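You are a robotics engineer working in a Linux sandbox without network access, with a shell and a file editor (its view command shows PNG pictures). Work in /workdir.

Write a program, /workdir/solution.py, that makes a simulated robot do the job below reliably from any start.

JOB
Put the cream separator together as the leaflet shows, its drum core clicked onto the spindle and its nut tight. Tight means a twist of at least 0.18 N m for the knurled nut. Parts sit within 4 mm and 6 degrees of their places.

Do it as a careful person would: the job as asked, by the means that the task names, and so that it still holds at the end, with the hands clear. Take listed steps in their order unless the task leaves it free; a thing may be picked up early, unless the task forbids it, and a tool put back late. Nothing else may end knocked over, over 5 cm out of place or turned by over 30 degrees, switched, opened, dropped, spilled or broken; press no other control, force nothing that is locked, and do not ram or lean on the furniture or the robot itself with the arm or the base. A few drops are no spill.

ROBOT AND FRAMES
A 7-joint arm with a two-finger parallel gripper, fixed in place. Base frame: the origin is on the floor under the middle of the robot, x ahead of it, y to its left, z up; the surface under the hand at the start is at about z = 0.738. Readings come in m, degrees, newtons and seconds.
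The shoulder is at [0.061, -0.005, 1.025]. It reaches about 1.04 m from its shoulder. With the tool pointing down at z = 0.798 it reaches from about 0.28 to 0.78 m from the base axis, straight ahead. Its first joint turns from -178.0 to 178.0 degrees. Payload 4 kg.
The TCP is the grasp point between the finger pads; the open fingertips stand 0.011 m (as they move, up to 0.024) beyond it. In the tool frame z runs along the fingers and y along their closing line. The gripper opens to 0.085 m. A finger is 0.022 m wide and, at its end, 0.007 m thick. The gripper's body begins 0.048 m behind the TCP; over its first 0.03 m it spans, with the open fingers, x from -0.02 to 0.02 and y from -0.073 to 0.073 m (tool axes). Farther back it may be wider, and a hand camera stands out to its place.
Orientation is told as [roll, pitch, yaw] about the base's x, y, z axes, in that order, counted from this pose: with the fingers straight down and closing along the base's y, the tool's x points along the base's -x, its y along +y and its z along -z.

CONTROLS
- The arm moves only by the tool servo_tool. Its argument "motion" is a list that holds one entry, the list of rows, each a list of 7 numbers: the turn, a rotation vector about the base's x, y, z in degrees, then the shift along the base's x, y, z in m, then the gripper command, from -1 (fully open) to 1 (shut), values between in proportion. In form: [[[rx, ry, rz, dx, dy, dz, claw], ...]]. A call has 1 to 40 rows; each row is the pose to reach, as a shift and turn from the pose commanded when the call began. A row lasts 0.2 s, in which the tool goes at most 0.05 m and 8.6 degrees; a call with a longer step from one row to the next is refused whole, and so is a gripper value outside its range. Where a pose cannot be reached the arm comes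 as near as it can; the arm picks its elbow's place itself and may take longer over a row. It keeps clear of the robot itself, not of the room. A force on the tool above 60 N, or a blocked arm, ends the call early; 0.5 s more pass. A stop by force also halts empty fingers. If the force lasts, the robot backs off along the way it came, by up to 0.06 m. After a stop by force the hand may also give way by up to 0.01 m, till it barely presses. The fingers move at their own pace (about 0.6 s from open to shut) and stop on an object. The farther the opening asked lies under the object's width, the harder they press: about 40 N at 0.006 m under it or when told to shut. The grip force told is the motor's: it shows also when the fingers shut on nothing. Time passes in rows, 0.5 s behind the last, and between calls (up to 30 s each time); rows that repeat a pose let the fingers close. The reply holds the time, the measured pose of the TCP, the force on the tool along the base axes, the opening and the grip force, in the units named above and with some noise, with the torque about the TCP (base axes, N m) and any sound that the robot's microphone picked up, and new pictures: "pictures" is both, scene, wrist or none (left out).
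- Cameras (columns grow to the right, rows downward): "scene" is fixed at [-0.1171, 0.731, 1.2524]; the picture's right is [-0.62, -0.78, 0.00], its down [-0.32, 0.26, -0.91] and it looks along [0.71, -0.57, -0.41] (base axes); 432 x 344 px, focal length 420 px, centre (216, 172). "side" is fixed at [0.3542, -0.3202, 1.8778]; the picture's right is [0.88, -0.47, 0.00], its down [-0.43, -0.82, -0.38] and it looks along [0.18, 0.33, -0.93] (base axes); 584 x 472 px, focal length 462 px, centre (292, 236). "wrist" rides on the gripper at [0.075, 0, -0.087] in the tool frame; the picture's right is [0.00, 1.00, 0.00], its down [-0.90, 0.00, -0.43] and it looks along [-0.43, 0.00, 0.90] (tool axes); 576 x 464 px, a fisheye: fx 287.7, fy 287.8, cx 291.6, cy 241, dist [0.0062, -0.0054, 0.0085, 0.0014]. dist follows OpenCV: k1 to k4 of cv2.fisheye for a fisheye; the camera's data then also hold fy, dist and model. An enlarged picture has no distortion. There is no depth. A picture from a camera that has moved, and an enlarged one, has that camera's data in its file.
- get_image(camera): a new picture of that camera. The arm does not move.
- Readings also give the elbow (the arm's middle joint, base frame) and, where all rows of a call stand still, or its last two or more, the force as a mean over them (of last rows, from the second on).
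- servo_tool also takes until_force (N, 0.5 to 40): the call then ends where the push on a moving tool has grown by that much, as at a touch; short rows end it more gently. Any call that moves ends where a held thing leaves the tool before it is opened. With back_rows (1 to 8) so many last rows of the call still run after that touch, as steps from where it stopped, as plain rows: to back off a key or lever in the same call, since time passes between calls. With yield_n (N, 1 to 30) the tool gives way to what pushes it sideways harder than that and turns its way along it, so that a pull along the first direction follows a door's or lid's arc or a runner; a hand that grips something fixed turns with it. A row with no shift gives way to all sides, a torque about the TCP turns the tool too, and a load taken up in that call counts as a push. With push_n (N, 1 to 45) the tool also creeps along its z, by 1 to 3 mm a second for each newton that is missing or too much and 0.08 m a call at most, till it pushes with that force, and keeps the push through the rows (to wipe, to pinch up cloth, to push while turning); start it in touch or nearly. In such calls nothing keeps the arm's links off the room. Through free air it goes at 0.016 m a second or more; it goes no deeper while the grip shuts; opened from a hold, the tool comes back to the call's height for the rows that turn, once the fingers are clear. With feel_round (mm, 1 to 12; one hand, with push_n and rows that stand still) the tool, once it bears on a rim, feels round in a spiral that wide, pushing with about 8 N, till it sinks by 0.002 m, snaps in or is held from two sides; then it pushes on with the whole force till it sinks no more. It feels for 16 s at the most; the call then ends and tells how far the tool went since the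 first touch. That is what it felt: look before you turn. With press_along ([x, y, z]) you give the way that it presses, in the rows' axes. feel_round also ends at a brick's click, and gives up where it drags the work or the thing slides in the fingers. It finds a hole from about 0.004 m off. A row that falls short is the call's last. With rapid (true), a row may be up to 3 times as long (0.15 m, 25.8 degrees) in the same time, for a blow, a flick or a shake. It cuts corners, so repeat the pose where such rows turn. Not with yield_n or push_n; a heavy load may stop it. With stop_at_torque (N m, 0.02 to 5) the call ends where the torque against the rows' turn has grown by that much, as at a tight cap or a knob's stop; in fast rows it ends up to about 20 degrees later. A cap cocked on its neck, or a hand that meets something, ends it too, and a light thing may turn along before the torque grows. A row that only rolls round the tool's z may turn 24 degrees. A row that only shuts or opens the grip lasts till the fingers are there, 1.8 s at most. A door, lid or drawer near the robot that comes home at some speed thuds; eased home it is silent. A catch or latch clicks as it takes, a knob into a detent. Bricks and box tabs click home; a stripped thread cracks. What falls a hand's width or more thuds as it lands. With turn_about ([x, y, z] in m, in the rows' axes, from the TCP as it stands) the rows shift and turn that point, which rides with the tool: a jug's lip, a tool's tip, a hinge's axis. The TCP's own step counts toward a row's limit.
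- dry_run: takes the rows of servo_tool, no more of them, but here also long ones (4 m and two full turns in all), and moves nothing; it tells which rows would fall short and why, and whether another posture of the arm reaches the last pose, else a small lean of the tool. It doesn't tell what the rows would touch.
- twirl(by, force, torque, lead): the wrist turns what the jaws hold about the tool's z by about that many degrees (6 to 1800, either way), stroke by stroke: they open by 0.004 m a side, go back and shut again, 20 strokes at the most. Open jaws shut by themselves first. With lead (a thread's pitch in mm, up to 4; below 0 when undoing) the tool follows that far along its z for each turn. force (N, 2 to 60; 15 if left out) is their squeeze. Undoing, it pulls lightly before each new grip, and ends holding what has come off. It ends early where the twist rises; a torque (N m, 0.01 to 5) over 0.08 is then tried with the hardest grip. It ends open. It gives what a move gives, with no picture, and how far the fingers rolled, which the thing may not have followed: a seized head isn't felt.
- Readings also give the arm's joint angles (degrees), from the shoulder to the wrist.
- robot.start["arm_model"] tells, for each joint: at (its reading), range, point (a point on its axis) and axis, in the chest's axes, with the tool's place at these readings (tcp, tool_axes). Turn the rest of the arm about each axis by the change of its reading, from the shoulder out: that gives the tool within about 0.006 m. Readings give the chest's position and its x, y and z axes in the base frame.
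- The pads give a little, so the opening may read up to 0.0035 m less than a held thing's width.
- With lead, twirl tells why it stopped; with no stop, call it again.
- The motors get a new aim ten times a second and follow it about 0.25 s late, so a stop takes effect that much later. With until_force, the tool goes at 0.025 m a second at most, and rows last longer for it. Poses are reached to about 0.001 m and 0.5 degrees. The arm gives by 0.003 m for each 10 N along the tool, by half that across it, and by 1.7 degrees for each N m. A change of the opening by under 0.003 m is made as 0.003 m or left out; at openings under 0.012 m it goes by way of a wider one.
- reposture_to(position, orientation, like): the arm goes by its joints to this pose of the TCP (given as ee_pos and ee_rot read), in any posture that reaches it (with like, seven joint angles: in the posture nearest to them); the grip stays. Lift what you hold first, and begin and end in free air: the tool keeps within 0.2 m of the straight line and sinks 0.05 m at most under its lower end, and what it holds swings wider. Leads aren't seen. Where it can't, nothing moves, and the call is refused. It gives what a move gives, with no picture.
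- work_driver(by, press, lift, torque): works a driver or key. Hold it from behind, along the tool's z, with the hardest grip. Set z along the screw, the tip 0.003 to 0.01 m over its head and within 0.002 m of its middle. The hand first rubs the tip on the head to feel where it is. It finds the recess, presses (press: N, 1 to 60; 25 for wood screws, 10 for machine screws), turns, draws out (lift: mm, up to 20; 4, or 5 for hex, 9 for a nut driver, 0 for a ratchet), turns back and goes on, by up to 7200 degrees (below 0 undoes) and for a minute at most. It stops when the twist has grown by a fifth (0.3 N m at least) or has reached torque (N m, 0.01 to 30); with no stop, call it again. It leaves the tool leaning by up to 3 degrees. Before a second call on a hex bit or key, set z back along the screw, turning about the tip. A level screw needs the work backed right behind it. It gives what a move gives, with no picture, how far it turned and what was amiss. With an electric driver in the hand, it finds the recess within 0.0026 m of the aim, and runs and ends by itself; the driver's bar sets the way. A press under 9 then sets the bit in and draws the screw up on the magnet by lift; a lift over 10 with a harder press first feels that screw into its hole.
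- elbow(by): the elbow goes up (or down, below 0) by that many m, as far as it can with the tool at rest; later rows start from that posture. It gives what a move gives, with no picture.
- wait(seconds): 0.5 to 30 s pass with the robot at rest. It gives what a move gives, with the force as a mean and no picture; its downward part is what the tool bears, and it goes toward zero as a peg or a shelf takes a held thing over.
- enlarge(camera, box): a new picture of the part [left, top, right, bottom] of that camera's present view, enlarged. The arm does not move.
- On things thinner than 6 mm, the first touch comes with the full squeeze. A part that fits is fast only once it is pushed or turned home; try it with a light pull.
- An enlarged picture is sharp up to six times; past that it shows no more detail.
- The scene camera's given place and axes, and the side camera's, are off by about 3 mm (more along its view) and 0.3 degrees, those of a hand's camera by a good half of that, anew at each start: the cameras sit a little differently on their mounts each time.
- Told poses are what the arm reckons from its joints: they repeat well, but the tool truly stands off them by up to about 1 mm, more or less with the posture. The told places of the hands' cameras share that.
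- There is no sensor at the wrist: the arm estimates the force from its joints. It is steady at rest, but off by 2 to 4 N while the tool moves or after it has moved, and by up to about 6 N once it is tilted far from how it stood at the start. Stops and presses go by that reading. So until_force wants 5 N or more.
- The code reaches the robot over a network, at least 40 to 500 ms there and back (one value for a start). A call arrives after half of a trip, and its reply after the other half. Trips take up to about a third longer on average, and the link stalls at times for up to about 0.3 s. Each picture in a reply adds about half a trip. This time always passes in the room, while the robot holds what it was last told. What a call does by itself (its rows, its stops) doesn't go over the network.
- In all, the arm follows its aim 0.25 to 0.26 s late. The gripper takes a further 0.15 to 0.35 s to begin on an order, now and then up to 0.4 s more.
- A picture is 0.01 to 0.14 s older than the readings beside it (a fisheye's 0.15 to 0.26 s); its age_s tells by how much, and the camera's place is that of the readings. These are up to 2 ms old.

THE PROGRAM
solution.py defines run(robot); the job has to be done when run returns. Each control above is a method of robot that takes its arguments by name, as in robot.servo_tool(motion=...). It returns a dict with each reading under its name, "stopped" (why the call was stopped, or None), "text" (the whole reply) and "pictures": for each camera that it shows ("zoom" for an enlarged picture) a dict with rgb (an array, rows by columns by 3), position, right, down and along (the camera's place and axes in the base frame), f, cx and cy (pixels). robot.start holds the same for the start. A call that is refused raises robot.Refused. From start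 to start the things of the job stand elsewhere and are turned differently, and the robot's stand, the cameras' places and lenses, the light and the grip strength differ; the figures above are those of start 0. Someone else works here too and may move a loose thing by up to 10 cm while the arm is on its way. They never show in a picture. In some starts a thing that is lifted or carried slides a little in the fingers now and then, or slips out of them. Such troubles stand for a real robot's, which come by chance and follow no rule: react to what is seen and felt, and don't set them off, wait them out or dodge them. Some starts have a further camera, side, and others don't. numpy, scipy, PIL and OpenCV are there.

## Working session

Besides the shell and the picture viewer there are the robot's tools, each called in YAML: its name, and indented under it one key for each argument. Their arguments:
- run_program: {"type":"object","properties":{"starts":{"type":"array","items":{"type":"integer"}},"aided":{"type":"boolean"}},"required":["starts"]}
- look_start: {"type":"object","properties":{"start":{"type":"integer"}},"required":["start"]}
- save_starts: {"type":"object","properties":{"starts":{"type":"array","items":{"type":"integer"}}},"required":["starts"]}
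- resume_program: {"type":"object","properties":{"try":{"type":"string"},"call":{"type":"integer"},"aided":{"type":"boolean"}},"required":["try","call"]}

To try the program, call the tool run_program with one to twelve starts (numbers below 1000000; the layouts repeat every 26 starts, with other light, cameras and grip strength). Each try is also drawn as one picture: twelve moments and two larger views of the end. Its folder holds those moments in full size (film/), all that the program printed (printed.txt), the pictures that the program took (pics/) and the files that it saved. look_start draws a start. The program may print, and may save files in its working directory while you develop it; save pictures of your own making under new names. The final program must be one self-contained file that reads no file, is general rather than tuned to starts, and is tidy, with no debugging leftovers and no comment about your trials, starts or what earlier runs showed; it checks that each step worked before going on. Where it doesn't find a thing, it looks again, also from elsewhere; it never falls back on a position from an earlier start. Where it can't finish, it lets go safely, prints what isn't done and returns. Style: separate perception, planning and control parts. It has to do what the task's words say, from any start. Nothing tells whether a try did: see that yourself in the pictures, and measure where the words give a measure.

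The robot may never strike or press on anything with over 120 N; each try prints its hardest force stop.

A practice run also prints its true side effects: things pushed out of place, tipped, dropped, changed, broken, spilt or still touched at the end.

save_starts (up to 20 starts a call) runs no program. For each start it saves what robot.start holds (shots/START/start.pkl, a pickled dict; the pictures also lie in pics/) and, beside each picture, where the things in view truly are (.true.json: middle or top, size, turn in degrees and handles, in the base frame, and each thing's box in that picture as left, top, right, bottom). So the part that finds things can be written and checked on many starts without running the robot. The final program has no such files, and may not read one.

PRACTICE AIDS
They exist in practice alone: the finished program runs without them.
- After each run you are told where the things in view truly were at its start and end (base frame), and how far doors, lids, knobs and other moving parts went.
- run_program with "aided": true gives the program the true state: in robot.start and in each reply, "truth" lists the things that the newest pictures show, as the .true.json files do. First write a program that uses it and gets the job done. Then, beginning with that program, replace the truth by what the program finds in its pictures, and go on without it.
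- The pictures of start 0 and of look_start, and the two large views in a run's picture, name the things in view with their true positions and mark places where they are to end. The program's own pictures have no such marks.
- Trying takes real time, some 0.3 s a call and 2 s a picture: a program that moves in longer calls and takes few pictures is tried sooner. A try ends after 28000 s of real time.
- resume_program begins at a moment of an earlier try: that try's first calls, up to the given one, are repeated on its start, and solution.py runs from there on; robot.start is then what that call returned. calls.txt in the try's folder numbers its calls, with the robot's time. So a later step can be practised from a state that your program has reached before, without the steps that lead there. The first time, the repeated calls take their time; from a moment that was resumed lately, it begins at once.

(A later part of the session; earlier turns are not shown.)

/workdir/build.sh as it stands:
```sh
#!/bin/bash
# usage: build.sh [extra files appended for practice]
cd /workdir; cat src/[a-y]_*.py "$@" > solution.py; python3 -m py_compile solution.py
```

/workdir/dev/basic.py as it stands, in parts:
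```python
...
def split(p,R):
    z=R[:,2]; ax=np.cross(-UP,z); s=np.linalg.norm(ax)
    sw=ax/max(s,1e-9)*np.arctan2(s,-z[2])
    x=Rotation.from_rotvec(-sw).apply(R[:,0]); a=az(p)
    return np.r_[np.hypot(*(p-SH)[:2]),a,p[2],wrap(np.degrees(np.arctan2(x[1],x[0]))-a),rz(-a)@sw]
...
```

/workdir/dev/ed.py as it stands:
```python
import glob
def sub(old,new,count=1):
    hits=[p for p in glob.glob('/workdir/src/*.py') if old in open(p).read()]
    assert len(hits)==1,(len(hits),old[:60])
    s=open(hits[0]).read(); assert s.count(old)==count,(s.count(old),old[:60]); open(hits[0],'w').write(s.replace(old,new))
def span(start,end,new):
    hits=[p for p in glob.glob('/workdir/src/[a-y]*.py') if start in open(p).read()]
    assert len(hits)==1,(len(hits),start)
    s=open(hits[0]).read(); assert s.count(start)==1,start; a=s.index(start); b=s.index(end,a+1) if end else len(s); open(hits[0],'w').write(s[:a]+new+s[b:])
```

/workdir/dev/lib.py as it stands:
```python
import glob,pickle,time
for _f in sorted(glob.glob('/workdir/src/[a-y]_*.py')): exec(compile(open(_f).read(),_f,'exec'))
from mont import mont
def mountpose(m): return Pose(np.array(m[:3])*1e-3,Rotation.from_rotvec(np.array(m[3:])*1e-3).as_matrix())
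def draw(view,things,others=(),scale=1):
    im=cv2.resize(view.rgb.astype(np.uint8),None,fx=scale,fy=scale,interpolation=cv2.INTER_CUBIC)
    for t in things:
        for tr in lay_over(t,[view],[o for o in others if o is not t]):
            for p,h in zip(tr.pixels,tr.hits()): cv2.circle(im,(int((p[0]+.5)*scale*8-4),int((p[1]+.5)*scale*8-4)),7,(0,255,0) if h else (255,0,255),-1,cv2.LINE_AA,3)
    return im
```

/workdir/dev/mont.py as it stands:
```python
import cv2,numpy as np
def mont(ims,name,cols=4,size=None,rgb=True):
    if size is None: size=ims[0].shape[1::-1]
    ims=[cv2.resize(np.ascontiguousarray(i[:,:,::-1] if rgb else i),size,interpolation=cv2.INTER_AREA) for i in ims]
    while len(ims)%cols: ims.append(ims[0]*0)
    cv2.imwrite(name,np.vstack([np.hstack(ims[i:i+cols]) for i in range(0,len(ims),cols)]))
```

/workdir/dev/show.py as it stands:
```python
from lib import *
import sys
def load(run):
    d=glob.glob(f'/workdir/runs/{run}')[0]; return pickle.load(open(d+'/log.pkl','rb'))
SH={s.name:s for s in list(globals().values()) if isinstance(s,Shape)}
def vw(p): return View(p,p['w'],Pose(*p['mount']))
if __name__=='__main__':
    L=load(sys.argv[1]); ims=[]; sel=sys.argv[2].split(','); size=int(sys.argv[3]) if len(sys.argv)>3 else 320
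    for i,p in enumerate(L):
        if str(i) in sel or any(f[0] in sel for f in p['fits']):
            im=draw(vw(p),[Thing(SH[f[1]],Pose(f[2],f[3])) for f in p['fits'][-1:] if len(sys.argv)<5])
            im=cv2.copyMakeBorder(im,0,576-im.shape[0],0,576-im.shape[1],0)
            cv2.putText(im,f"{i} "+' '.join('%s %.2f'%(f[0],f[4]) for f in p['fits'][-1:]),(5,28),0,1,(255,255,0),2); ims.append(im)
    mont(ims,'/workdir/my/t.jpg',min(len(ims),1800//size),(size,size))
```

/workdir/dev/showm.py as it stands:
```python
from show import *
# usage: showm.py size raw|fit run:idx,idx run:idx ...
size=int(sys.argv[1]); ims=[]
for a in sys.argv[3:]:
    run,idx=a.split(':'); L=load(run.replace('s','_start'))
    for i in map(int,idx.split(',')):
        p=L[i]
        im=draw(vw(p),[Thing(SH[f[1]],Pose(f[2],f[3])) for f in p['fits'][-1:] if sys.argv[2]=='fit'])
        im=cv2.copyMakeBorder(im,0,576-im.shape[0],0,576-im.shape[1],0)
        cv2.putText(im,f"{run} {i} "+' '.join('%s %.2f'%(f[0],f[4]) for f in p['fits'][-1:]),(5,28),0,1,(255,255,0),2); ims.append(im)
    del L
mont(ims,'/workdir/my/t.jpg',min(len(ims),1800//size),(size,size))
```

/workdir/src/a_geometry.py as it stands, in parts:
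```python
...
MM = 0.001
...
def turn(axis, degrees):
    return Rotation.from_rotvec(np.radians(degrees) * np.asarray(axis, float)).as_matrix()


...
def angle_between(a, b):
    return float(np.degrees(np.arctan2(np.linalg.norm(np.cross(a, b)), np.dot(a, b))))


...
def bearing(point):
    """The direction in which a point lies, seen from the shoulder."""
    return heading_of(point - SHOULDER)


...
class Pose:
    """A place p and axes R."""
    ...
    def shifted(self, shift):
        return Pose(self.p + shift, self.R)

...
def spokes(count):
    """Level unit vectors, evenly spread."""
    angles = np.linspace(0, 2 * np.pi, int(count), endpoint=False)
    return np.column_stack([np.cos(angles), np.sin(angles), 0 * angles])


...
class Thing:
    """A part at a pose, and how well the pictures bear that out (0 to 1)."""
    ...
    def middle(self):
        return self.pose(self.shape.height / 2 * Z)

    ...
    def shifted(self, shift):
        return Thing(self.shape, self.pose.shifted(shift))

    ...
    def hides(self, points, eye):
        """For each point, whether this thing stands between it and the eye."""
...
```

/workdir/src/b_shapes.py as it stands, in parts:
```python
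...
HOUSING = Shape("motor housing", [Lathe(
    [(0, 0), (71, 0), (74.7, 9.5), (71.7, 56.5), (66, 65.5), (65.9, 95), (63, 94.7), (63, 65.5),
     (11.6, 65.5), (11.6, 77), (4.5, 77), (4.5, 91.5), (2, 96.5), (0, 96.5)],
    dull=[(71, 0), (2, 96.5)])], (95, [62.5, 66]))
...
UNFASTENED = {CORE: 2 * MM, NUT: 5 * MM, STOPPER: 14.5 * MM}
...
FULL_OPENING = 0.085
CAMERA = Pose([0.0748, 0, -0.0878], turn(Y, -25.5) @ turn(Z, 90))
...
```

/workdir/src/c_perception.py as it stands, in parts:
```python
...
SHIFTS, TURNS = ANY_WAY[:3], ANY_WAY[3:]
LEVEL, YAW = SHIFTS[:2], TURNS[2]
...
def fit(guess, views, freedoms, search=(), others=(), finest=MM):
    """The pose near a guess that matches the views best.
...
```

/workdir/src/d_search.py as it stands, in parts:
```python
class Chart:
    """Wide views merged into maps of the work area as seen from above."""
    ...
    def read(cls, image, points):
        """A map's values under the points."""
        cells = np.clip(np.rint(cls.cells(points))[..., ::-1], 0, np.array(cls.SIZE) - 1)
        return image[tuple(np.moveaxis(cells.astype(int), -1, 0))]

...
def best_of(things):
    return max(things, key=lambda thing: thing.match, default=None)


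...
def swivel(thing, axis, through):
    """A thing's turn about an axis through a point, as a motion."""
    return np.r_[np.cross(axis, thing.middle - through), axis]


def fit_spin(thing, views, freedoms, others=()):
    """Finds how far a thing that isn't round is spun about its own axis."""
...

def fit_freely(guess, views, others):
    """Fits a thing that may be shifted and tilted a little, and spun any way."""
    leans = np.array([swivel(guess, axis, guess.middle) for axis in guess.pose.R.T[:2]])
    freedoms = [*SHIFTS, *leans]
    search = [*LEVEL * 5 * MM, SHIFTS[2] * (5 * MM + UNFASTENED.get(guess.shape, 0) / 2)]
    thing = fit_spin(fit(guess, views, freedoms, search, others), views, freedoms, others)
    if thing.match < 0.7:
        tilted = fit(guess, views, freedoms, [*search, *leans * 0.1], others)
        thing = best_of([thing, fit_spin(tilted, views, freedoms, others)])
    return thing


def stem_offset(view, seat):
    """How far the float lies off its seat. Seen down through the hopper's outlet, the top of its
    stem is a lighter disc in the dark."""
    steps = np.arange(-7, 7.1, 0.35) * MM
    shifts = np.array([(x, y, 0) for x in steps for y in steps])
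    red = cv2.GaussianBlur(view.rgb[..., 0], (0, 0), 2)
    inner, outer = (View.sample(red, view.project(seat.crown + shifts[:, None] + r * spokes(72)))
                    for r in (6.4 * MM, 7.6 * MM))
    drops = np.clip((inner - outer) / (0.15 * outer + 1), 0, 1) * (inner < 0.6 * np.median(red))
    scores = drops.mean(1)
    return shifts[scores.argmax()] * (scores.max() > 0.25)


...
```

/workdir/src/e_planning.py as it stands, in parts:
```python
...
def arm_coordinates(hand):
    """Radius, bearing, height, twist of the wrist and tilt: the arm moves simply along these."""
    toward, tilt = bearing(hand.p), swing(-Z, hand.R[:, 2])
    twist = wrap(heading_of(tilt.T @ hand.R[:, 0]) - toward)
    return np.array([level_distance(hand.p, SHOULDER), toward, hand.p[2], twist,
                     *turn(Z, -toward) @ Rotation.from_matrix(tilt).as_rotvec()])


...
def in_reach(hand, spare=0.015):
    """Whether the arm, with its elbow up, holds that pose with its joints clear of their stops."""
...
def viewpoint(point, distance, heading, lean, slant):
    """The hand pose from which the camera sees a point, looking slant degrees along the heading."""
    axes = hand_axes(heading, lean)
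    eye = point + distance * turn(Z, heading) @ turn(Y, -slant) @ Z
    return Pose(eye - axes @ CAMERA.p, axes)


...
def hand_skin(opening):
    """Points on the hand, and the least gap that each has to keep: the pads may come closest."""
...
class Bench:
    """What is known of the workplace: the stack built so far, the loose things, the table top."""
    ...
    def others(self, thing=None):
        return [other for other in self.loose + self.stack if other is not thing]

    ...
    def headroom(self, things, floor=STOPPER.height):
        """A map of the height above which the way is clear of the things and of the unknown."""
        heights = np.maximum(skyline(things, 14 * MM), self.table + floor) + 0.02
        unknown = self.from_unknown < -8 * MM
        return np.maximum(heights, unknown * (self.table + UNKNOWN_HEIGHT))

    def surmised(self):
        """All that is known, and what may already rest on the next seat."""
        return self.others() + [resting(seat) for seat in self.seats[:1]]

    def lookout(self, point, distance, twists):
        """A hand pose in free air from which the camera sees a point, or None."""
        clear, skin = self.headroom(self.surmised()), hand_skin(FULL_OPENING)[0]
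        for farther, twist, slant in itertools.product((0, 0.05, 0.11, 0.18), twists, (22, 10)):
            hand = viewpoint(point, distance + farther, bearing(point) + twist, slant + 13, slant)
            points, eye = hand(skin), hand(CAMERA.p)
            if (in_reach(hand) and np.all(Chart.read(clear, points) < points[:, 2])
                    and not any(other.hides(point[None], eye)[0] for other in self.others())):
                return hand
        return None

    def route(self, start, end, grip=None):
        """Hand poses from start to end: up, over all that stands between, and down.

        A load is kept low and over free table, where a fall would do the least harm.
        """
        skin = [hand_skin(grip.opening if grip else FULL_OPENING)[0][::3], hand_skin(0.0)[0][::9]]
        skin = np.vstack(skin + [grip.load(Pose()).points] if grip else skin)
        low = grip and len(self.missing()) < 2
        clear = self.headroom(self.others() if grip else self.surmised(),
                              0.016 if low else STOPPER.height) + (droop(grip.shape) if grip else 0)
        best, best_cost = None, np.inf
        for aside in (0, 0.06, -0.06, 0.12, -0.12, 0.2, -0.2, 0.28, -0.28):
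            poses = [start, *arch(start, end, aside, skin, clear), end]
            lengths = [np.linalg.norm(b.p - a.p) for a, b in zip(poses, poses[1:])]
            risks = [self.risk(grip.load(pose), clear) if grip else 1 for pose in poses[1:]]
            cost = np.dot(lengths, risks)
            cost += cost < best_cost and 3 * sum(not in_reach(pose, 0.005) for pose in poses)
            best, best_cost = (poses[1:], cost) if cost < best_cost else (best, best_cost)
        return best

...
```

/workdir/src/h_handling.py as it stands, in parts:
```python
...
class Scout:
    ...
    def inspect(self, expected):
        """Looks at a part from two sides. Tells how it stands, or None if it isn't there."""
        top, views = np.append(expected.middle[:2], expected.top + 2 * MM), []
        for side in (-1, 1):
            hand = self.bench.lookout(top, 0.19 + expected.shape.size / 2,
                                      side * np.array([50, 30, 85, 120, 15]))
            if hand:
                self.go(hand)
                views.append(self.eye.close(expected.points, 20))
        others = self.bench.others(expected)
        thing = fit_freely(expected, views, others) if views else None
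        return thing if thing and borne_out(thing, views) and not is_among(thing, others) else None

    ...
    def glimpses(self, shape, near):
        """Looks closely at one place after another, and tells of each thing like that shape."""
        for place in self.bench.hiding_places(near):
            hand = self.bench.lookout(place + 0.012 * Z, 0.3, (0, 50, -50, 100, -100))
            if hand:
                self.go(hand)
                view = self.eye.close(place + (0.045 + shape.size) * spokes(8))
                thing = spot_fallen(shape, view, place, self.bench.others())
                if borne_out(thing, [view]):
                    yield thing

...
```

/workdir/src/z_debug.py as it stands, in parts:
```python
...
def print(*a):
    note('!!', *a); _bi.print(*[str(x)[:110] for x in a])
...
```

run_program:
  starts: [15,23]

```text
start 15: the program ran to its end; ended at 1721 s after 655 calls; force stops 0; side effects: none; picture: runs/021_start15/film.png
truly, at the start (base frame, m): cone disc middle [0.36, 0.4, 0.756], turned -126.0 degrees; cone disc middle [0.517, 0.24, 0.756], turned -36.0 degrees; cone disc middle [0.717, 0.16, 0.756], turned 126.0 degrees; drum hood middle [0.429, 0.305, 0.775], turned -137.0 degrees; milk spout middle [0.187, 0.477, 0.757], turned -36.0 degrees; cream spout middle [0.806, 0.294, 0.757], turned -35.0 degrees; float chamber middle [0.365, 0.561, 0.777], turned -24.0 degrees; orange float middle [0.579, 0.315, 0.754], turned 113.0 degrees; milk hopper middle [0.228, 0.695, 0.78], turned -37.0 degrees; red stopper middle [0.775, 0.039, 0.79], turned -10.0 degrees; drum core middle [0.643, 0.422, 0.787], turned -28.0 degrees; knurled nut middle [0.609, 0.12, 0.747], turned -11.0 degrees
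truly, at the end (base frame, m): cone disc middle [0.505, 0.475, 0.843], turned -141.0 degrees; cone disc middle [0.516, 0.232, 0.756], turned -87.0 degrees; cone disc middle [0.717, 0.16, 0.756], turned 126.0 degrees; drum hood middle [0.429, 0.305, 0.775], turned -137.0 degrees; milk spout middle [0.187, 0.477, 0.757], turned -36.0 degrees; cream spout middle [0.806, 0.294, 0.757], turned -35.0 degrees; float chamber middle [0.365, 0.561, 0.777], turned -24.0 degrees; orange float middle [0.579, 0.315, 0.754], turned 113.0 degrees; milk hopper middle [0.228, 0.695, 0.78], turned -37.0 degrees; red stopper middle [0.775, 0.039, 0.79], turned -10.0 degrees; drum core middle [0.505, 0.474, 0.866], turned -18.0 degrees; knurled nut middle [0.609, 0.12, 0.747], turned -11.0 degrees
Setback: the cone disc doesn't sit as it should.
Setback: the cone disc doesn't go down into its place.
Setback: the cone disc doesn't go down into its place.
Setback: the cone disc doesn't go down into its place.
Setback: the cone disc isn't where it was.
Setback: the cone disc doesn't go down into its place.
Setback: the cone disc doesn't go down into its place.
Not done: cone disc, cone disc, cone disc, drum hood, knurled nut, milk spout, cream spout, float chamber, orange float,

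start 23: the program ran to its end; ended at 1672 s after 628 calls; force stops 1, the hardest at 60 N; side effects: none; picture: runs/021_start23/film.png
truly, at the start (base frame, m): cone disc middle [0.519, 0.099, 0.761], turned -54.0 degrees; cone disc middle [0.675, 0.019, 0.761], turned 137.0 degrees; cone disc middle [0.755, -0.084, 0.761], turned -44.0 degrees; drum hood middle [0.472, 0.199, 0.78], turned -40.0 degrees; milk spout middle [0.243, 0.365, 0.762], turned -47.0 degrees; cream spout middle [0.883, 0.06, 0.762], turned -79.0 degrees; float chamber middle [0.467, 0.45, 0.782], turned -50.0 degrees; orange float middle [0.39, 0.273, 0.759], turned -24.0 degrees; milk hopper middle [0.275, 0.587, 0.785], turned -47.0 degrees; red stopper middle [0.564, 0.178, 0.795], turned 64.0 degrees; drum core middle [0.657, 0.237, 0.792], turned -4.0 degrees; knurled nut middle [0.793, 0.209, 0.752], turned -155.0 degrees
truly, at the end (base frame, m): cone disc middle [0.563, 0.079, 0.761], turned -64.0 degrees; cone disc middle [0.675, 0.019, 0.761], turned 137.0 degrees; cone disc middle [0.562, 0.32, 0.848], turned 1.0 degrees; drum hood middle [0.472, 0.199, 0.78], turned -40.0 degrees; milk spout middle [0.243, 0.365, 0.762], turned -47.0 degrees; cream spout middle [0.883, 0.06, 0.762], turned -79.0 degrees; float chamber middle [0.467, 0.45, 0.782], turned -50.0 degrees; orange float middle [0.39, 0.273, 0.759], turned -24.0 degrees; milk hopper middle [0.275, 0.587, 0.785], turned -47.0 degrees; red stopper middle [0.564, 0.178, 0.795], turned 64.0 degrees; drum core middle [0.562, 0.32, 0.871], turned 14.0 degrees; knurled nut middle [0.793, 0.209, 0.752], turned -155.0 degrees
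truly, parts that move: cherry stoner lever turns from 0 (shut) to 74 (open) degrees: -0 at the start, -0 to -0 on the way, -0 at the end
Setback: the cone disc doesn't sit as it should.
Setback: there is no way to take the cone disc.
Setback: the cone disc doesn't go down into its place.
Setback: the cone disc doesn't go down into its place.
Setback: the cone disc doesn't go down into its place.
Setback: the cone disc doesn't go down into its place.
Setback: the cone disc doesn't go down into its place.
Not done: cone disc, cone disc, cone disc, drum hood, knurled nut, milk spout, cream spout, float chamber, orange float,
```

```bash
cd /workdir && grep -v '^    t' runs/021_start15/notes.txt | head -40 | cut -c1-220; grep -v '^    t' runs/021_start23/notes.txt | head -30 | cut -c1-220
```

```text
  joints [-25.5 26.1 -60.1 80.6 22.5 86.0 146.7]
  joints [21.1 -8.2 -15.9 120.7 -4.7 42.3 5.5]
spot housing [502.0 471.1 743.8] 0.57
housing [504.0 474.3 740.0] -125.00 1.14 1.00
  insp drum core 9 [2.5 0.7 -9.6] tilt 6.69 yaw 0.07 m 0.09 cpu 1.14
stock 11 hopper 227,695 0.62 spout 160,495 0.58 spout 780,313 0.59 chamber 364,561 0.62 float 578,315 0.72 hood 428,305 0.51 stand 648,272 0.74 disc 359,401 0.52 disc 516,241 0.49 disc 717,161 0.46 nut 609,120 0.61 core 
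plan drum core n 1 r0.72 tw-6 lean10 -> r0.65 tw-7 lean10 aside [0.0 0.0 0.0] cost 0.84 cpu 0.20
  seen 19 [-0.4 -0.1 0.0] 0.00 m 0.96
  held 20 [0.0 0.3 -0.3] [0.0 0.1 0.0] m 0.93
  insp drum core 21 [0.3 0.4 1.1] tilt 0.06 yaw 0.00 m 0.95 cpu 0.15
  insp drum core 23 [-0.1 -0.0 -0.1] tilt 0.07 yaw 0.00 m 0.94 cpu 0.16
plan cone disc n 2 r0.50 tw7 lean0 -> r0.65 tw-7 lean0 aside [0.0 0.0 0.0] cost 0.01 cpu 0.19
  seen 25 [0.9 -0.8 0.0] 0.00 m 0.93
  held 26 [0.0 0.2 0.0] [0.3 0.1 0.0] m 0.92
!! Setback: the cone disc doesn't sit as it should.
stock 27 hopper 227,695 0.62 spout 160,496 0.58 spout 780,313 0.60 chamber 364,561 0.60 float 579,315 0.70 hood 428,305 0.54 stand 649,272 0.70 disc 516,241 0.47 disc 717,160 0.47 nut 609,121 0.57 stopper 774,40 0.49 cpu
  hunt cone disc 35 [150.0 787.0 740.0] [212.4 855.7 774.3] tilt 104.09 m 0.44 cpu 2.44
  hunt cone disc 36 [126.0 743.5 740.0] [164.9 689.6 738.1] tilt 94.67 m 0.42 cpu 2.42
  hunt cone disc 37 [115.5 566.5 740.0] [176.1 551.0 785.2] tilt 97.21 m 0.41 cpu 2.33
  hunt cone disc 38 [87.0 526.0 740.0] [134.3 544.9 735.4] tilt 80.83 m 0.41 cpu 2.37
  hunt cone disc 39 [165.0 575.5 740.0] [194.4 653.0 760.8] tilt 108.64 m 0.40 cpu 2.33
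  hunt cone disc 40 [163.5 835.0 740.0] [188.9 896.0 752.2] tilt 96.76 m 0.69 cpu 2.31
  insp cone disc 41 [-5.1 5.9 -12.4] tilt 101.75 yaw 7.26 m 0.47 cpu 0.38
  hunt cone disc 43 [858.0 298.0 740.0] [836.1 362.2 759.5] tilt 111.52 m 0.37 cpu 2.31
  hunt cone disc 44 [514.5 628.0 740.0] [550.7 654.0 780.6] tilt 89.59 m 0.67 cpu 2.22
  insp cone disc 45 [-2.5 -4.2 3.4] tilt 91.03 yaw -1.85 m 0.38 cpu 0.41
  hunt cone disc 47 [550.5 541.0 749.5] [592.7 590.9 777.2] tilt 106.71 m 0.30 cpu 2.26
  hunt cone disc 48 [187.5 484.0 760.2] [131.3 445.4 761.2] tilt 92.24 m 0.33 cpu 2.29
  hunt cone disc 49 [502.5 554.5 740.0] [476.8 536.9 739.8] tilt 82.61 m 0.46 cpu 2.40
  hunt cone disc 50 [552.0 488.5 825.7] [570.7 553.4 858.1] tilt 121.26 m 0.54 cpu 2.32
  hunt cone disc 51 [475.5 434.5 825.7] [432.9 406.4 830.2] tilt 75.00 m 0.42 cpu 2.40
  hunt cone disc 52 [532.5 434.5 825.7] [589.3 478.6 888.0] tilt 119.44 m 0.35 cpu 2.43
  hunt cone disc 53 [463.5 503.5 825.7] [503.2 538.1 845.4] tilt 111.72 m 0.43 cpu 2.56
  hunt cone disc 54 [84.0 476.5 740.0] [124.6 442.6 760.1] tilt 94.94 m 0.53 cpu 2.49
  hunt cone disc 55 [435.0 463.0 803.7] [450.8 422.6 820.2] tilt 114.41 m 0.44 cpu 2.51
  hunt cone disc 56 [763.5 317.5 740.0] [802.5 239.1 779.7] tilt 98.73 m 0.57 cpu 2.54
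  hunt cone disc 57 [504.0 394.0 740.0] [470.0 430.4 729.7] tilt 104.06 m 0.42 cpu 2.52
  hunt cone disc 58 [580.5 448.0 740.0] [583.6 456.5 733.0] tilt 91.99 m 0.50 cpu 2.45
plan cone disc n 2 r0.52 tw2 lean0 -> r0.65 tw-7 lean0 aside [0.0 0.0 0.0] cost 0.00 cpu 0.18
  seen 59 [0.3 -1.0 0.0] 0.00 m 0.94
  joints [-42.9 39.6 -92.5 85.3 39.7 95.3 133.8]
  joints [19.9 -8.3 -16.8 120.8 -5.3 42.1 6.3]
spot housing [558.6 319.8 755.5] 0.54
housing [561.8 319.8 745.9] -132.00 1.07 1.00
  insp drum core 9 [1.1 1.1 -11.7] tilt 5.57 yaw -0.03 m 0.09 cpu 1.11
stock 11 hopper 275,588 0.59 spout 221,390 0.54 spout 877,91 0.54 chamber 466,451 0.57 float 390,274 0.67 hood 472,200 0.56 stand 682,103 0.75 disc 756,-84 0.51 disc 519,100 0.50 disc 675,19 0.48 nut 793,210 0.68 core 65
plan drum core n 1 r0.64 tw-7 lean0 -> r0.60 tw0 lean0 aside [6.4 -18.9 0.0] cost 0.96 cpu 0.19
  seen 19 [-0.4 1.1 0.0] 0.00 m 0.96
  held 20 [0.0 0.2 -0.3] [-0.1 -0.0 0.0] m 0.94
  insp drum core 21 [-0.1 0.4 0.6] tilt 0.10 yaw 0.00 m 0.93 cpu 0.15
  insp drum core 23 [-0.2 0.1 -0.6] tilt 0.18 yaw -0.00 m 0.92 cpu 0.17
plan cone disc n 2 r0.70 tw7 lean10 -> r0.59 tw0 lean10 aside [0.0 0.0 0.0] cost 0.84 cpu 0.22
  seen 25 [-1.2 0.6 0.0] 0.00 m 0.86
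  held 26 [0.2 0.0 -0.3] [0.1 -0.2 0.0] m 0.91
!! Setback: the cone disc doesn't sit as it should.
stock 27 hopper 275,588 0.56 spout 221,390 0.52 spout 877,91 0.58 chamber 466,450 0.57 float 390,274 0.67 hood 472,200 0.58 stand 682,103 0.74 disc 675,19 0.49 disc 519,100 0.49 nut 794,210 0.70 stopper 563,179 0.51 cpu 
  hunt cone disc 35 [222.0 700.0 745.9] [175.3 754.9 803.5] tilt 109.37 m 0.37 cpu 2.53
  hunt cone disc 36 [177.0 662.5 745.9] [223.2 621.3 743.4] tilt 94.97 m 0.46 cpu 2.48
  hunt cone disc 37 [163.5 614.5 745.9] [203.9 635.5 752.9] tilt 82.58 m 0.44 cpu 2.47
  hunt cone disc 38 [222.0 370.0 745.9] [238.6 426.3 758.4] tilt 76.86 m 0.34 cpu 2.40
  hunt cone disc 39 [129.0 404.5 745.9] [143.5 353.6 769.3] tilt 91.96 m 0.49 cpu 2.37
  hunt cone disc 40 [271.5 695.5 745.9] [339.4 723.3 744.1] tilt 106.57 m 0.46 cpu 2.36
  hunt cone disc 41 [87.0 433.0 745.9] [19.2 453.7 764.4] tilt 87.01 m 0.45 cpu 2.35
  hunt cone disc 42 [166.5 754.0 745.9] [149.7 781.0 747.1] tilt 113.67 m 0.70 cpu 2.32
  insp cone disc 43 [-0.4 3.4 -9.1] tilt 109.83 yaw 3.51 m 0.27 cpu 0.36
  hunt cone disc 45 [159.0 445.0 745.9] [223.1 431.2 780.1] tilt 95.34 m 0.42 cpu 2.25
  hunt cone disc 46 [202.5 469.0 745.9] [238.2 441.8 743.2] tilt 82.64 m 0.39 cpu 2.26
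  hunt cone disc 47 [153.0 706.0 745.9] [98.5 709.5 777.3] tilt 92.55 m 0.53 cpu 2.28
  hunt cone disc 48 [216.0 749.5 745.9] [197.9 810.3 771.8] tilt 119.61 m 0.65 cpu 2.36
  insp cone disc 49 [-3.7 6.0 1.6] tilt 110.01 yaw 0.17 m 0.42 cpu 0.39
```

```bash
cd /workdir/dev && cat > _e.py <<'E'
from ed import *
span('    def lookout(self','    def route(self','''    def lookout(self, marks, distance, twists):
        """A hand pose in free air from which the camera sees most of the marks, or None."""
        clear, skin = self.headroom(self.surmised()), hand_skin(FULL_OPENING)[0]
        point = marks.mean(0)
        for farther, twist, slant in itertools.product((0, 0.05, 0.11, 0.18), twists, (22, 10)):
            hand = viewpoint(point, distance + farther, bearing(point) + twist, slant + 13, slant)
            points = hand(skin)
            if in_reach(hand) and np.all(Chart.read(clear, points) < points[:, 2]):
                hidden = [other.hides(marks, hand(CAMERA.p)) for other in self.others()]
                if np.any(hidden, axis=0).mean() < 0.45:
                    return hand
        return None

''')
sub('''        top, views = np.append(expected.middle[:2], expected.top + 2 * MM), []
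''','''        top = np.append(expected.middle[:2], expected.top + 2 * MM) + 0.02 * spokes(12)
        views = []
''')
sub('''self.bench.lookout(place + 0.012 * Z, 0.3, (0, 50, -50, 100, -100))''','''self.bench.lookout(place + 0.012 * (Z + spokes(8)), 0.3, (0, 50, -50, 100, -100))''')
E
python3 _e.py; cat > _t.py <<'E'
from lib import *
b=Bench(Thing(HOUSING,Pose([.504,.474,.74],turn(Z,-125))))
for i in range(12):
    seat=b.seats[0]; e=seat.shifted(UNFASTENED.get(seat.shape,0)/2*Z)
    top = np.append(e.middle[:2], e.top + 2 * MM) + 0.02 * spokes(12)
    out=[]
    for side in (-1,1):
        h=b.lookout(top,0.19+e.shape.size/2,side*np.array([50,30,85,120,15]))
        out.append(None if h is None else (np.round(arm_coordinates(h)[:4],2).tolist(), round(np.linalg.norm(h(CAMERA.p)-top.mean(0)),3), round(angle_between(h.R[:,2],-Z))))
    print(seat.shape.name,out)
    b.stack.append(b.seats.pop(0))
E
python3 _t.py
```

```text
drum core [([0.59, 53.82, 1.0, -56.95], np.float64(0.221), 35), ([0.59, 39.93, 1.0, 56.95], np.float64(0.221), 35)]
cone disc [([0.6, 53.44, 0.94, -56.56], np.float64(0.208), 35), ([0.6, 40.31, 0.94, 56.56], np.float64(0.208), 35)]
cone disc [([0.6, 53.44, 0.95, -56.56], np.float64(0.208), 35), ([0.6, 40.31, 0.95, 56.56], np.float64(0.208), 35)]
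cone disc [([0.6, 53.44, 0.96, -56.56], np.float64(0.208), 35), ([0.6, 40.31, 0.96, 56.56], np.float64(0.208), 35)]
drum hood [([0.59, 53.68, 0.98, -56.81], np.float64(0.216), 35), ([0.59, 40.07, 0.98, 56.81], np.float64(0.216), 35)]
knurled nut [([0.6, 53.16, 0.98, -56.28], np.float64(0.199), 35), ([0.6, 40.59, 0.98, 56.28], np.float64(0.199), 35)]
milk spout [None, None]
cream spout [([0.59, 54.86, 1.01, -57.99], np.float64(0.255), 35), ([0.59, 38.89, 1.01, 57.99], np.float64(0.255), 35)]
float chamber [([0.59, 53.97, 1.05, -57.1], np.float64(0.226), 35), ([0.59, 39.77, 1.05, 57.1], np.float64(0.226), 35)]
orange float [([0.6, 53.35, 1.02, -56.48], np.float64(0.206), 35), ([0.6, 40.39, 1.02, 56.48], np.float64(0.206), 35)]
milk hopper [([0.59, 54.3, 1.13, -57.42], np.float64(0.237), 35), ([0.59, 39.45, 1.13, 57.42], np.float64(0.237), 35)]
red stopper [([0.59, 53.66, 1.14, -56.79], np.float64(0.216), 35), ([0.59, 40.08, 1.14, 56.79], np.float64(0.216), 35)]
```

```bash
cd /workdir/dev && cat > _e.py <<'E'
from ed import *
sub('''        top = np.append(expected.middle[:2], expected.top + 2 * MM) + 0.02 * spokes(12)
        views = []
''','''        top, views = np.append(expected.middle[:2], expected.top + 2 * MM), []
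''')
sub('''            hand = self.bench.lookout(top, 0.19 + expected.shape.size / 2,
                                      side * np.array([50, 30, 85, 120, 15]))
''','''            hand = self.bench.lookout(top + expected.shape.radius * spokes(12),
                                      0.19 + expected.shape.size / 2,
                                      side * np.array([50, 30, 85, 120, 15]))
''')
E
python3 _e.py; sed -i 's/0.02 \* spokes/e.shape.radius * spokes/' _t.py; python3 _t.py | cut -c1-100; cd ..; ./build.sh src/z_debug.py
```

```text
drum core [([0.59, 53.82, 1.0, -56.95], np.float64(0.221), 35), ([0.59, 39.93, 1.0, 56.95], np.float
cone disc [([0.6, 53.44, 0.94, -56.56], np.float64(0.208), 35), ([0.6, 40.31, 0.94, 56.56], np.float
cone disc [([0.6, 53.44, 0.95, -56.56], np.float64(0.208), 35), ([0.6, 40.31, 0.95, 56.56], np.float
cone disc [([0.6, 53.44, 0.96, -56.56], np.float64(0.208), 35), ([0.6, 40.31, 0.96, 56.56], np.float
drum hood [([0.59, 53.68, 0.98, -56.81], np.float64(0.216), 35), ([0.59, 40.07, 0.98, 56.81], np.flo
knurled nut [([0.6, 53.16, 0.98, -56.28], np.float64(0.199), 35), ([0.6, 40.59, 0.98, 56.28], np.flo
milk spout [([0.59, 54.86, 0.98, -57.99], np.float64(0.255), 35), ([0.59, 38.89, 0.98, 57.99], np.fl
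cream spout [([0.59, 54.86, 1.01, -57.99], np.float64(0.255), 35), ([0.59, 38.89, 1.01, 57.99], np.f
float chamber [([0.59, 53.97, 1.05, -57.1], np.float64(0.226), 35), ([0.59, 39.77, 1.05, 57.1], np.f
orange float [([0.6, 53.35, 1.02, -56.48], np.float64(0.206), 35), ([0.6, 40.39, 1.02, 56.48], np.fl
milk hopper [([0.59, 54.3, 1.13, -57.42], np.float64(0.237), 35), ([0.59, 39.45, 1.13, 57.42], np.fl
red stopper [([0.59, 53.66, 1.14, -56.79], np.float64(0.216), 35), ([0.59, 40.08, 1.14, 56.79], np.f
```

run_program:
  starts: [15,23]

```text
start 15: the program ran to its end; ended at 908 s after 363 calls; force stops 0; side effects: none; picture: runs/022_start15/film.png
truly, at the start (base frame, m): cone disc middle [0.36, 0.4, 0.756], turned -126.0 degrees; cone disc middle [0.517, 0.24, 0.756], turned -36.0 degrees; cone disc middle [0.717, 0.16, 0.756], turned 126.0 degrees; drum hood middle [0.429, 0.305, 0.775], turned -137.0 degrees; milk spout middle [0.187, 0.477, 0.757], turned -36.0 degrees; cream spout middle [0.806, 0.294, 0.757], turned -35.0 degrees; float chamber middle [0.365, 0.561, 0.777], turned -24.0 degrees; orange float middle [0.579, 0.315, 0.754], turned 113.0 degrees; milk hopper middle [0.228, 0.695, 0.78], turned -37.0 degrees; red stopper middle [0.775, 0.039, 0.79], turned -10.0 degrees; drum core middle [0.643, 0.422, 0.787], turned -28.0 degrees; knurled nut middle [0.609, 0.12, 0.747], turned -11.0 degrees
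truly, at the end (base frame, m): cone disc middle [0.505, 0.474, 0.855], turned -131.0 degrees; cone disc middle [0.505, 0.475, 0.843], turned -16.0 degrees; cone disc middle [0.505, 0.475, 0.867], turned 163.0 degrees; drum hood middle [0.505, 0.474, 0.862], turned -128.0 degrees; milk spout middle [0.479, 0.492, 0.846], turned 144.0 degrees; cream spout middle [0.53, 0.456, 0.872], turned -36.0 degrees; float chamber middle [0.505, 0.475, 0.918], turned -105.0 degrees; orange float middle [0.505, 0.474, 0.932], turned 137.0 degrees; milk hopper middle [0.504, 0.474, 0.987], turned -55.0 degrees; red stopper middle [0.504, 0.475, 1.001], turned -36.0 degrees; drum core middle [0.505, 0.474, 0.866], turned -4.0 degrees; knurled nut middle [0.505, 0.474, 0.902], turned 147.0 degrees
Setback: stopped in row 8: the held thing left the tool; the commanded pose is now the measured one.
Setback: stopped in row 9: the held thing left the tool; the commanded pose is now the measured one.
The cream separator is put together.

start 23: the program ran to its end; ended at 755 s after 301 calls; force stops 0; side effects: none; picture: runs/022_start23/film.png
truly, at the start (base frame, m): cone disc middle [0.519, 0.099, 0.761], turned -54.0 degrees; cone disc middle [0.675, 0.019, 0.761], turned 137.0 degrees; cone disc middle [0.755, -0.084, 0.761], turned -44.0 degrees; drum hood middle [0.472, 0.199, 0.78], turned -40.0 degrees; milk spout middle [0.243, 0.365, 0.762], turned -47.0 degrees; cream spout middle [0.883, 0.06, 0.762], turned -79.0 degrees; float chamber middle [0.467, 0.45, 0.782], turned -50.0 degrees; orange float middle [0.39, 0.273, 0.759], turned -24.0 degrees; milk hopper middle [0.275, 0.587, 0.785], turned -47.0 degrees; red stopper middle [0.564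, 0.178, 0.795], turned 64.0 degrees; drum core middle [0.657, 0.237, 0.792], turned -4.0 degrees; knurled nut middle [0.793, 0.209, 0.752], turned -155.0 degrees
truly, at the end (base frame, m): cone disc middle [0.562, 0.32, 0.848], turned -37.0 degrees; cone disc middle [0.562, 0.319, 0.86], turned 171.0 degrees; drum hood middle [0.562, 0.319, 0.867], turned -37.0 degrees; milk spout middle [0.538, 0.34, 0.851], turned 138.0 degrees; cream spout middle [0.585, 0.298, 0.877], turned -42.0 degrees; float chamber middle [0.562, 0.32, 0.923], turned -137.0 degrees; orange float middle [0.562, 0.32, 0.937], turned -52.0 degrees; milk hopper middle [0.561, 0.32, 0.992], turned -74.0 degrees; red stopper middle [0.561, 0.32, 1.006], turned -43.0 degrees; drum core middle [0.562, 0.32, 0.871], turned 14.0 degrees; knurled nut middle [0.562, 0.32, 0.907], turned -123.0 degrees
Not done: milk hopper
```

```bash
cd /workdir && grep -v '^    t' runs/022_start15/notes.txt | grep -v 'seen\|joints' | cut -c1-150 | tail -62; grep -v '^    t' runs/022_start23/notes.txt | tail -16 | cut -c1-150
```

```text
stock 11 hopper 227,695 0.62 spout 160,495 0.57 spout 780,313 0.58 chamber 364,560 0.60 float 578,315 0.70 hood 428,305 0.52 stand 648,272 0.73 disc 5
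plan drum core n 1 r0.72 tw-6 lean10 -> r0.65 tw7 lean10 aside [0.0 0.0 0.0] cost 0.84 cpu 0.17
  held 20 [0.6 0.2 -0.3] [-0.2 -0.0 -0.0] m 0.93
  insp drum core 21 [-0.2 -0.3 0.7] tilt 0.10 yaw 0.00 m 0.94 cpu 0.13
  insp drum core 23 [0.0 -0.2 -0.0] tilt 0.09 yaw 0.00 m 0.93 cpu 0.14
plan cone disc n 2 r0.52 tw2 lean0 -> r0.65 tw7 lean0 aside [0.0 0.0 0.0] cost 0.00 cpu 0.16
  held 26 [0.4 0.3 -0.1] [-0.1 0.0 -0.0] m 0.91
  insp cone disc 27 [0.4 0.6 1.4] tilt 0.67 yaw 0.00 m 0.91 cpu 0.08
plan cone disc n 3 r0.50 tw7 lean0 -> r0.65 tw7 lean0 aside [0.0 0.0 0.0] cost 0.01 cpu 0.17
  held 30 [-0.2 -0.0 -0.4] [-0.2 0.1 0.0] m 0.91
  insp cone disc 31 [0.4 -0.1 0.5] tilt 0.07 yaw -0.00 m 0.93 cpu 0.09
plan cone disc n 4 r0.68 tw1 lean0 -> r0.65 tw7 lean0 aside [0.0 0.0 0.0] cost 0.00 cpu 0.16
  held 34 [-0.1 0.2 0.3] [0.2 -0.2 0.0] m 0.91
  insp cone disc 35 [0.2 0.5 0.3] tilt 0.08 yaw -0.00 m 0.91 cpu 0.08
plan drum hood n 5 r0.48 tw5 lean0 -> r0.65 tw7 lean0 aside [0.0 0.0 0.0] cost 0.01 cpu 0.18
  held 38 [0.0 -0.0 -0.5] [-0.1 -0.2 0.0] m 0.87
  insp drum hood 39 [0.4 0.1 0.5] tilt 0.06 yaw -0.00 m 0.90 cpu 0.11
plan knurled nut n 6 r0.56 tw3 lean0 -> r0.65 tw7 lean0 aside [0.0 0.0 0.0] cost 0.00 cpu 0.15
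!! Setback: stopped in row 8: the held thing left the tool; the commanded pose is now the measured one.
  insp knurled nut 42 [-0.3 -1.0 -2.4] tilt 2.33 yaw -0.01 m 0.57 cpu 0.20
stock 44 hopper 227,695 0.61 spout 160,496 0.58 spout 779,313 0.60 chamber 364,560 0.58 float 578,315 0.69 stand 648,272 0.71 nut 638,180 0.65 stopper
plan knurled nut n 6 r0.61 tw-2 lean0 -> r0.65 tw7 lean0 aside [0.0 0.0 0.0] cost 0.00 cpu 0.15
  held 53 [-0.1 -0.0 0.2] [-0.2 -1.0 0.0] m 0.82
  insp knurled nut 54 [-0.1 -0.1 2.4] tilt 1.19 yaw -0.01 m 0.87 cpu 0.07
  twirl t 477.50 880.00 6 [504.1 474.9 921.8] None 
  twirl t 515.20 203.00 4 [504.0 474.4 920.9] the twist at the wrist rose to the torque asked for 
  insp knurled nut 56 [0.3 -0.3 -2.7] tilt 1.86 yaw -0.02 m 0.94 cpu 0.08
plan float chamber n 9 r0.64 tw73 lean0 -> r0.65 tw7 lean0 aside [-70.3 -38.1 0.0] cost 2.32 cpu 0.32
plan orange float n 10 r0.61 tw-1 lean0 -> r0.65 tw7 lean0 aside [0.0 0.0 0.0] cost 0.00 cpu 0.18
plan milk spout n 7 r0.44 tw97 lean30 -> r0.70 tw-57 lean30 aside [0.0 0.0 0.0] cost 3.37 cpu 1.16
  held 59 [0.2 -0.2 -1.4] [0.4 0.3 0.3] m 0.78
  insp milk spout 60 [-0.1 -1.4 -0.1] tilt 0.26 yaw -0.21 m 0.77 cpu 0.32
plan cream spout n 8 r0.74 tw42 lean10 -> r0.63 tw17 lean10 aside [0.0 0.0 0.0] cost 0.98 cpu 0.18
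!! Setback: stopped in row 9: the held thing left the tool; the commanded pose is now the measured one.
  insp cream spout 63 [-8.0 -5.7 -5.5] tilt 7.91 yaw -0.28 m 0.27 cpu 1.30
stock 65 hopper 227,695 0.64 spout 702,369 0.59 chamber 364,560 0.50 float 578,315 0.68 stand 648,272 0.76 stopper 774,39 0.49 cpu 8.69
  insp milk spout 73 [0.2 -1.5 0.4] tilt 0.30 yaw -0.19 m 0.88 cpu 0.32
plan cream spout n 8 r0.70 tw37 lean0 -> r0.63 tw17 lean0 aside [0.0 0.0 0.0] cost 0.12 cpu 0.17
  held 76 [-0.5 0.0 1.1] [2.5 -0.2 0.0] m 0.75
  insp cream spout 77 [-0.3 0.2 0.3] tilt 0.15 yaw -0.02 m 0.81 cpu 0.33
plan float chamber n 9 r0.64 tw73 lean0 -> r0.65 tw7 lean0 aside [-70.3 -38.1 0.0] cost 2.32 cpu 0.32
  held 80 [-0.8 0.1 0.1] [0.1 -0.2 -0.0] m 0.95
  insp float chamber 81 [-0.1 0.4 0.2] tilt 0.08 yaw -0.00 m 0.89 cpu 0.14
plan orange float n 10 r0.61 tw-1 lean0 -> r0.65 tw7 lean0 aside [0.0 0.0 0.0] cost 0.00 cpu 0.17
  held 84 [0.3 0.0 0.1] [0.0 0.0 0.0] m 0.92
  insp orange float 85 [0.0 -0.1 0.6] tilt 0.42 yaw 0.00 m 0.97 cpu 0.08
plan milk hopper n 11 r0.68 tw-26 lean14 -> r0.62 tw-16 lean14 aside [0.0 0.0 0.0] cost 0.53 cpu 0.25
  held 88 [-3.7 0.6 -2.1] [-0.6 0.5 0.0] m 0.84
  insp milk hopper 89 [0.1 0.4 -0.2] tilt 0.10 yaw -0.00 m 0.90 cpu 0.12
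  tube 91 0.43 m 0.48
  tube 92 -0.22 m 0.37
  peer 93 [-0.4 -0.0 0.0]
  insp milk hopper 94 [-0.0 0.5 -0.5] tilt 0.08 yaw -0.00 m 0.87 cpu 0.12
plan red stopper n 12 r0.71 tw78 lean20 -> r0.64 tw7 lean20 aside [0.0 0.0 0.0] cost 3.09 cpu 0.09
  held 97 [-0.3 0.0 0.2] [-0.6 0.0 -0.2] m 0.96
  insp red stopper 98 [-0.7 0.1 6.5] tilt 0.69 yaw 0.13 m 0.97 cpu 0.65
  insp red stopper 100 [-0.1 0.7 -7.7] tilt 0.16 yaw 0.25 m 0.95 cpu 0.63
  tube 102 0.52 m 0.53
  tube 103 -0.10 m 0.48
  insp milk hopper 104 [0.1 0.1 -0.3] tilt 0.41 yaw 0.00 m 0.76 cpu 0.09
!! The cream separator is put together.
end cpu 59.54 pictures 106
  held 64 [1.2 0.0 -0.8] [-0.7 -0.3 0.0] m 0.78
  insp milk hopper 65 [-0.7 0.9 -0.6] tilt 0.20 yaw 0.00 m 0.80 cpu 0.12
  tube 67 0.54 m 0.34
  tube 68 -0.66 m 0.33
  peer 69 [-1.1 0.3 0.0]
  insp milk hopper 70 [-1.0 0.6 -0.2] tilt 0.10 yaw 0.00 m 0.63 cpu 0.69
plan red stopper n 12 r0.53 tw-138 lean20 -> r0.59 tw105 lean20 aside [0.0 0.0 0.0] cost 4.26 cpu 0.14
  seen 72 [1.4 0.2 0.0] 2.88 m 0.95
  held 73 [1.2 0.0 -1.6] [-0.3 -0.8 -0.7] m 0.91
  insp red stopper 74 [-0.7 0.2 5.2] tilt 0.80 yaw -0.90 m 0.80 cpu 0.65
  insp red stopper 76 [-0.6 -0.2 -9.5] tilt 0.16 yaw -0.87 m 0.77 cpu 0.66
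  tube 78 0.66 m 0.30
  tube 79 -0.81 m 0.32
  insp milk hopper 80 [-1.1 -0.1 -0.5] tilt 0.06 yaw -0.00 m 0.56 cpu 0.53
!! Not done: milk hopper
end cpu 38.68 pictures 82
```

```bash
cd /workdir/dev && python3 showm.py 450 fit 022s23:65,66,70,71,80,81,67,69
```

```text
(no output)
```

View /workdir/my/t.jpg

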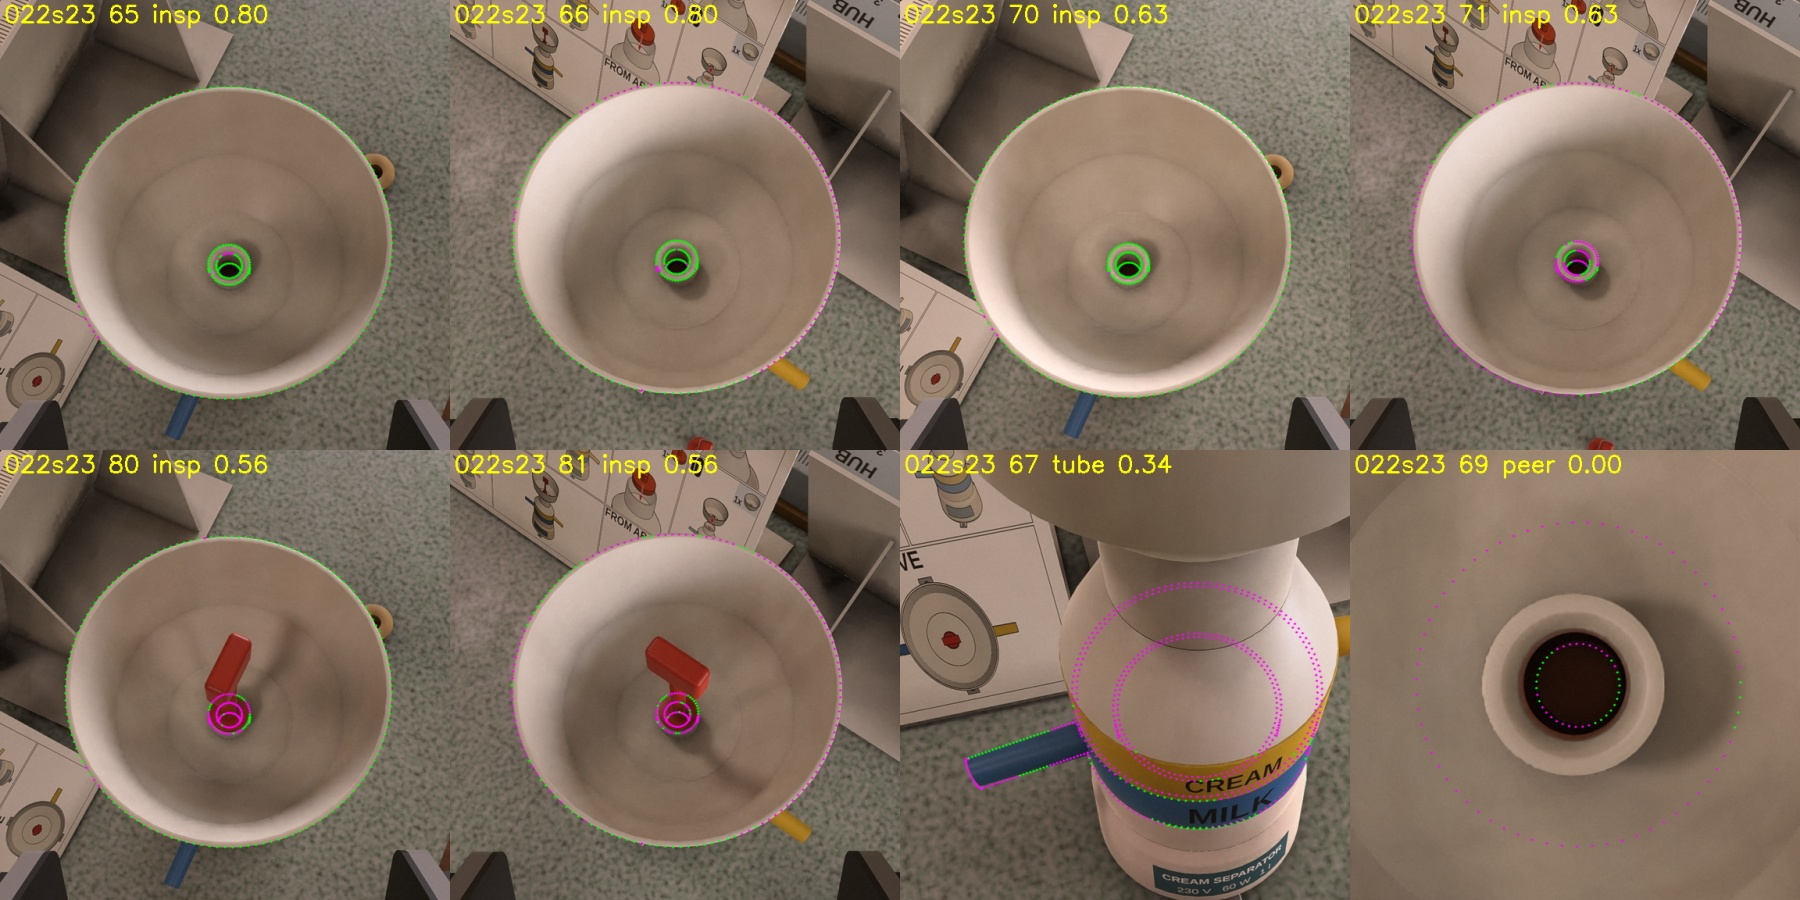

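```bash
cd /workdir/dev && cat > _e.py <<'E'
from ed import *
span('def fit_freely(','def stem_offset(','''def fit_freely(guess, views, others):
    """Fits a thing that may be shifted and tilted a little, and spun any way.

    The views disagree by up to a millimetre, so each is scored with a small shift of its own.
    """
    leans = np.array([swivel(guess, axis, guess.middle) for axis in guess.pose.R.T[:2]])
    freedoms, fits = [*SHIFTS, *leans], []
    shifts = [*LEVEL * 5 * MM, SHIFTS[2] * (5 * MM + UNFASTENED.get(guess.shape, 0) / 2)]
    for search in (shifts, [*shifts, *leans * 0.1]):
        thing = fit_spin(fit(guess, views, freedoms, search, others), views, freedoms, others)
        thing.match = np.mean([fit(thing, [view], LEVEL, others=others).match for view in views])
        fits.append(thing)
        if thing.match > 0.72:
            break
    return best_of(fits)


''')
E
python3 _e.py; cat > _t.py <<'E'
from show import *
for run in ('022_start23','022_start15'):
    L=load(run); out=[]; i=0
    lab=[f for p in L for f in p['fits'] if f[0]=='label'][0]; b=Bench(Thing(HOUSING,Pose(lab[2],lab[3])))
    while i<len(L):
        f=L[i]['fits'][-1] if L[i]['fits'] else [0]
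        if f[0]=='insp':
            g=Thing(SH[f[1]],Pose(f[2],f[3])); k=[j for j,s in enumerate(b.seats) if s.shape is g.shape]; k=min(k,key=lambda j:abs(b.seats[j].pose.p[2]-g.pose.p[2]))
            s=b.seats[k]
            t=fit_freely(s.shifted(UNFASTENED.get(s.shape,0)/2*Z),[vw(L[i]),vw(L[i+1])],b.stack+b.seats[:k]); out.append('%s %.2f>%.2f'%(f[1].split()[-1],f[4],t.match)); i+=1
        i+=1
    print(out)
E
python3 _t.py; cd ..; ./build.sh src/z_debug.py
```

```text
['core 0.09>0.09', 'core 0.72>0.94', 'core 0.83>0.90', 'disc 0.90>0.92', 'disc 0.80>0.88', 'disc 0.88>0.88', 'hood 0.89>0.89', 'nut 0.90>0.96', 'nut 0.84>0.92', 'spout 0.72>0.85', 'spout 0.66>0.84', 'chamber 0.69>0.92', 'float 0.91>0.95', 'hopper 0.80>0.84', 'hopper 0.63>0.92', 'stopper 0.80>0.86', 'stopper 0.77>0.77', 'hopper 0.56>0.52']
['core 0.08>0.08', 'core 0.94>0.94', 'core 0.93>0.94', 'disc 0.91>0.91', 'disc 0.93>0.93', 'disc 0.91>0.92', 'hood 0.90>0.90', 'nut 0.57>0.56', 'nut 0.87>0.89', 'nut 0.94>0.96', 'spout 0.77>0.84', 'spout 0.27>0.27', 'spout 0.88>0.88', 'spout 0.81>0.81', 'chamber 0.89>0.90', 'float 0.97>0.98', 'hopper 0.90>0.90', 'hopper 0.87>0.90', 'stopper 0.97>0.97', 'stopper 0.95>0.95', 'hopper 0.76>0.58']
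```

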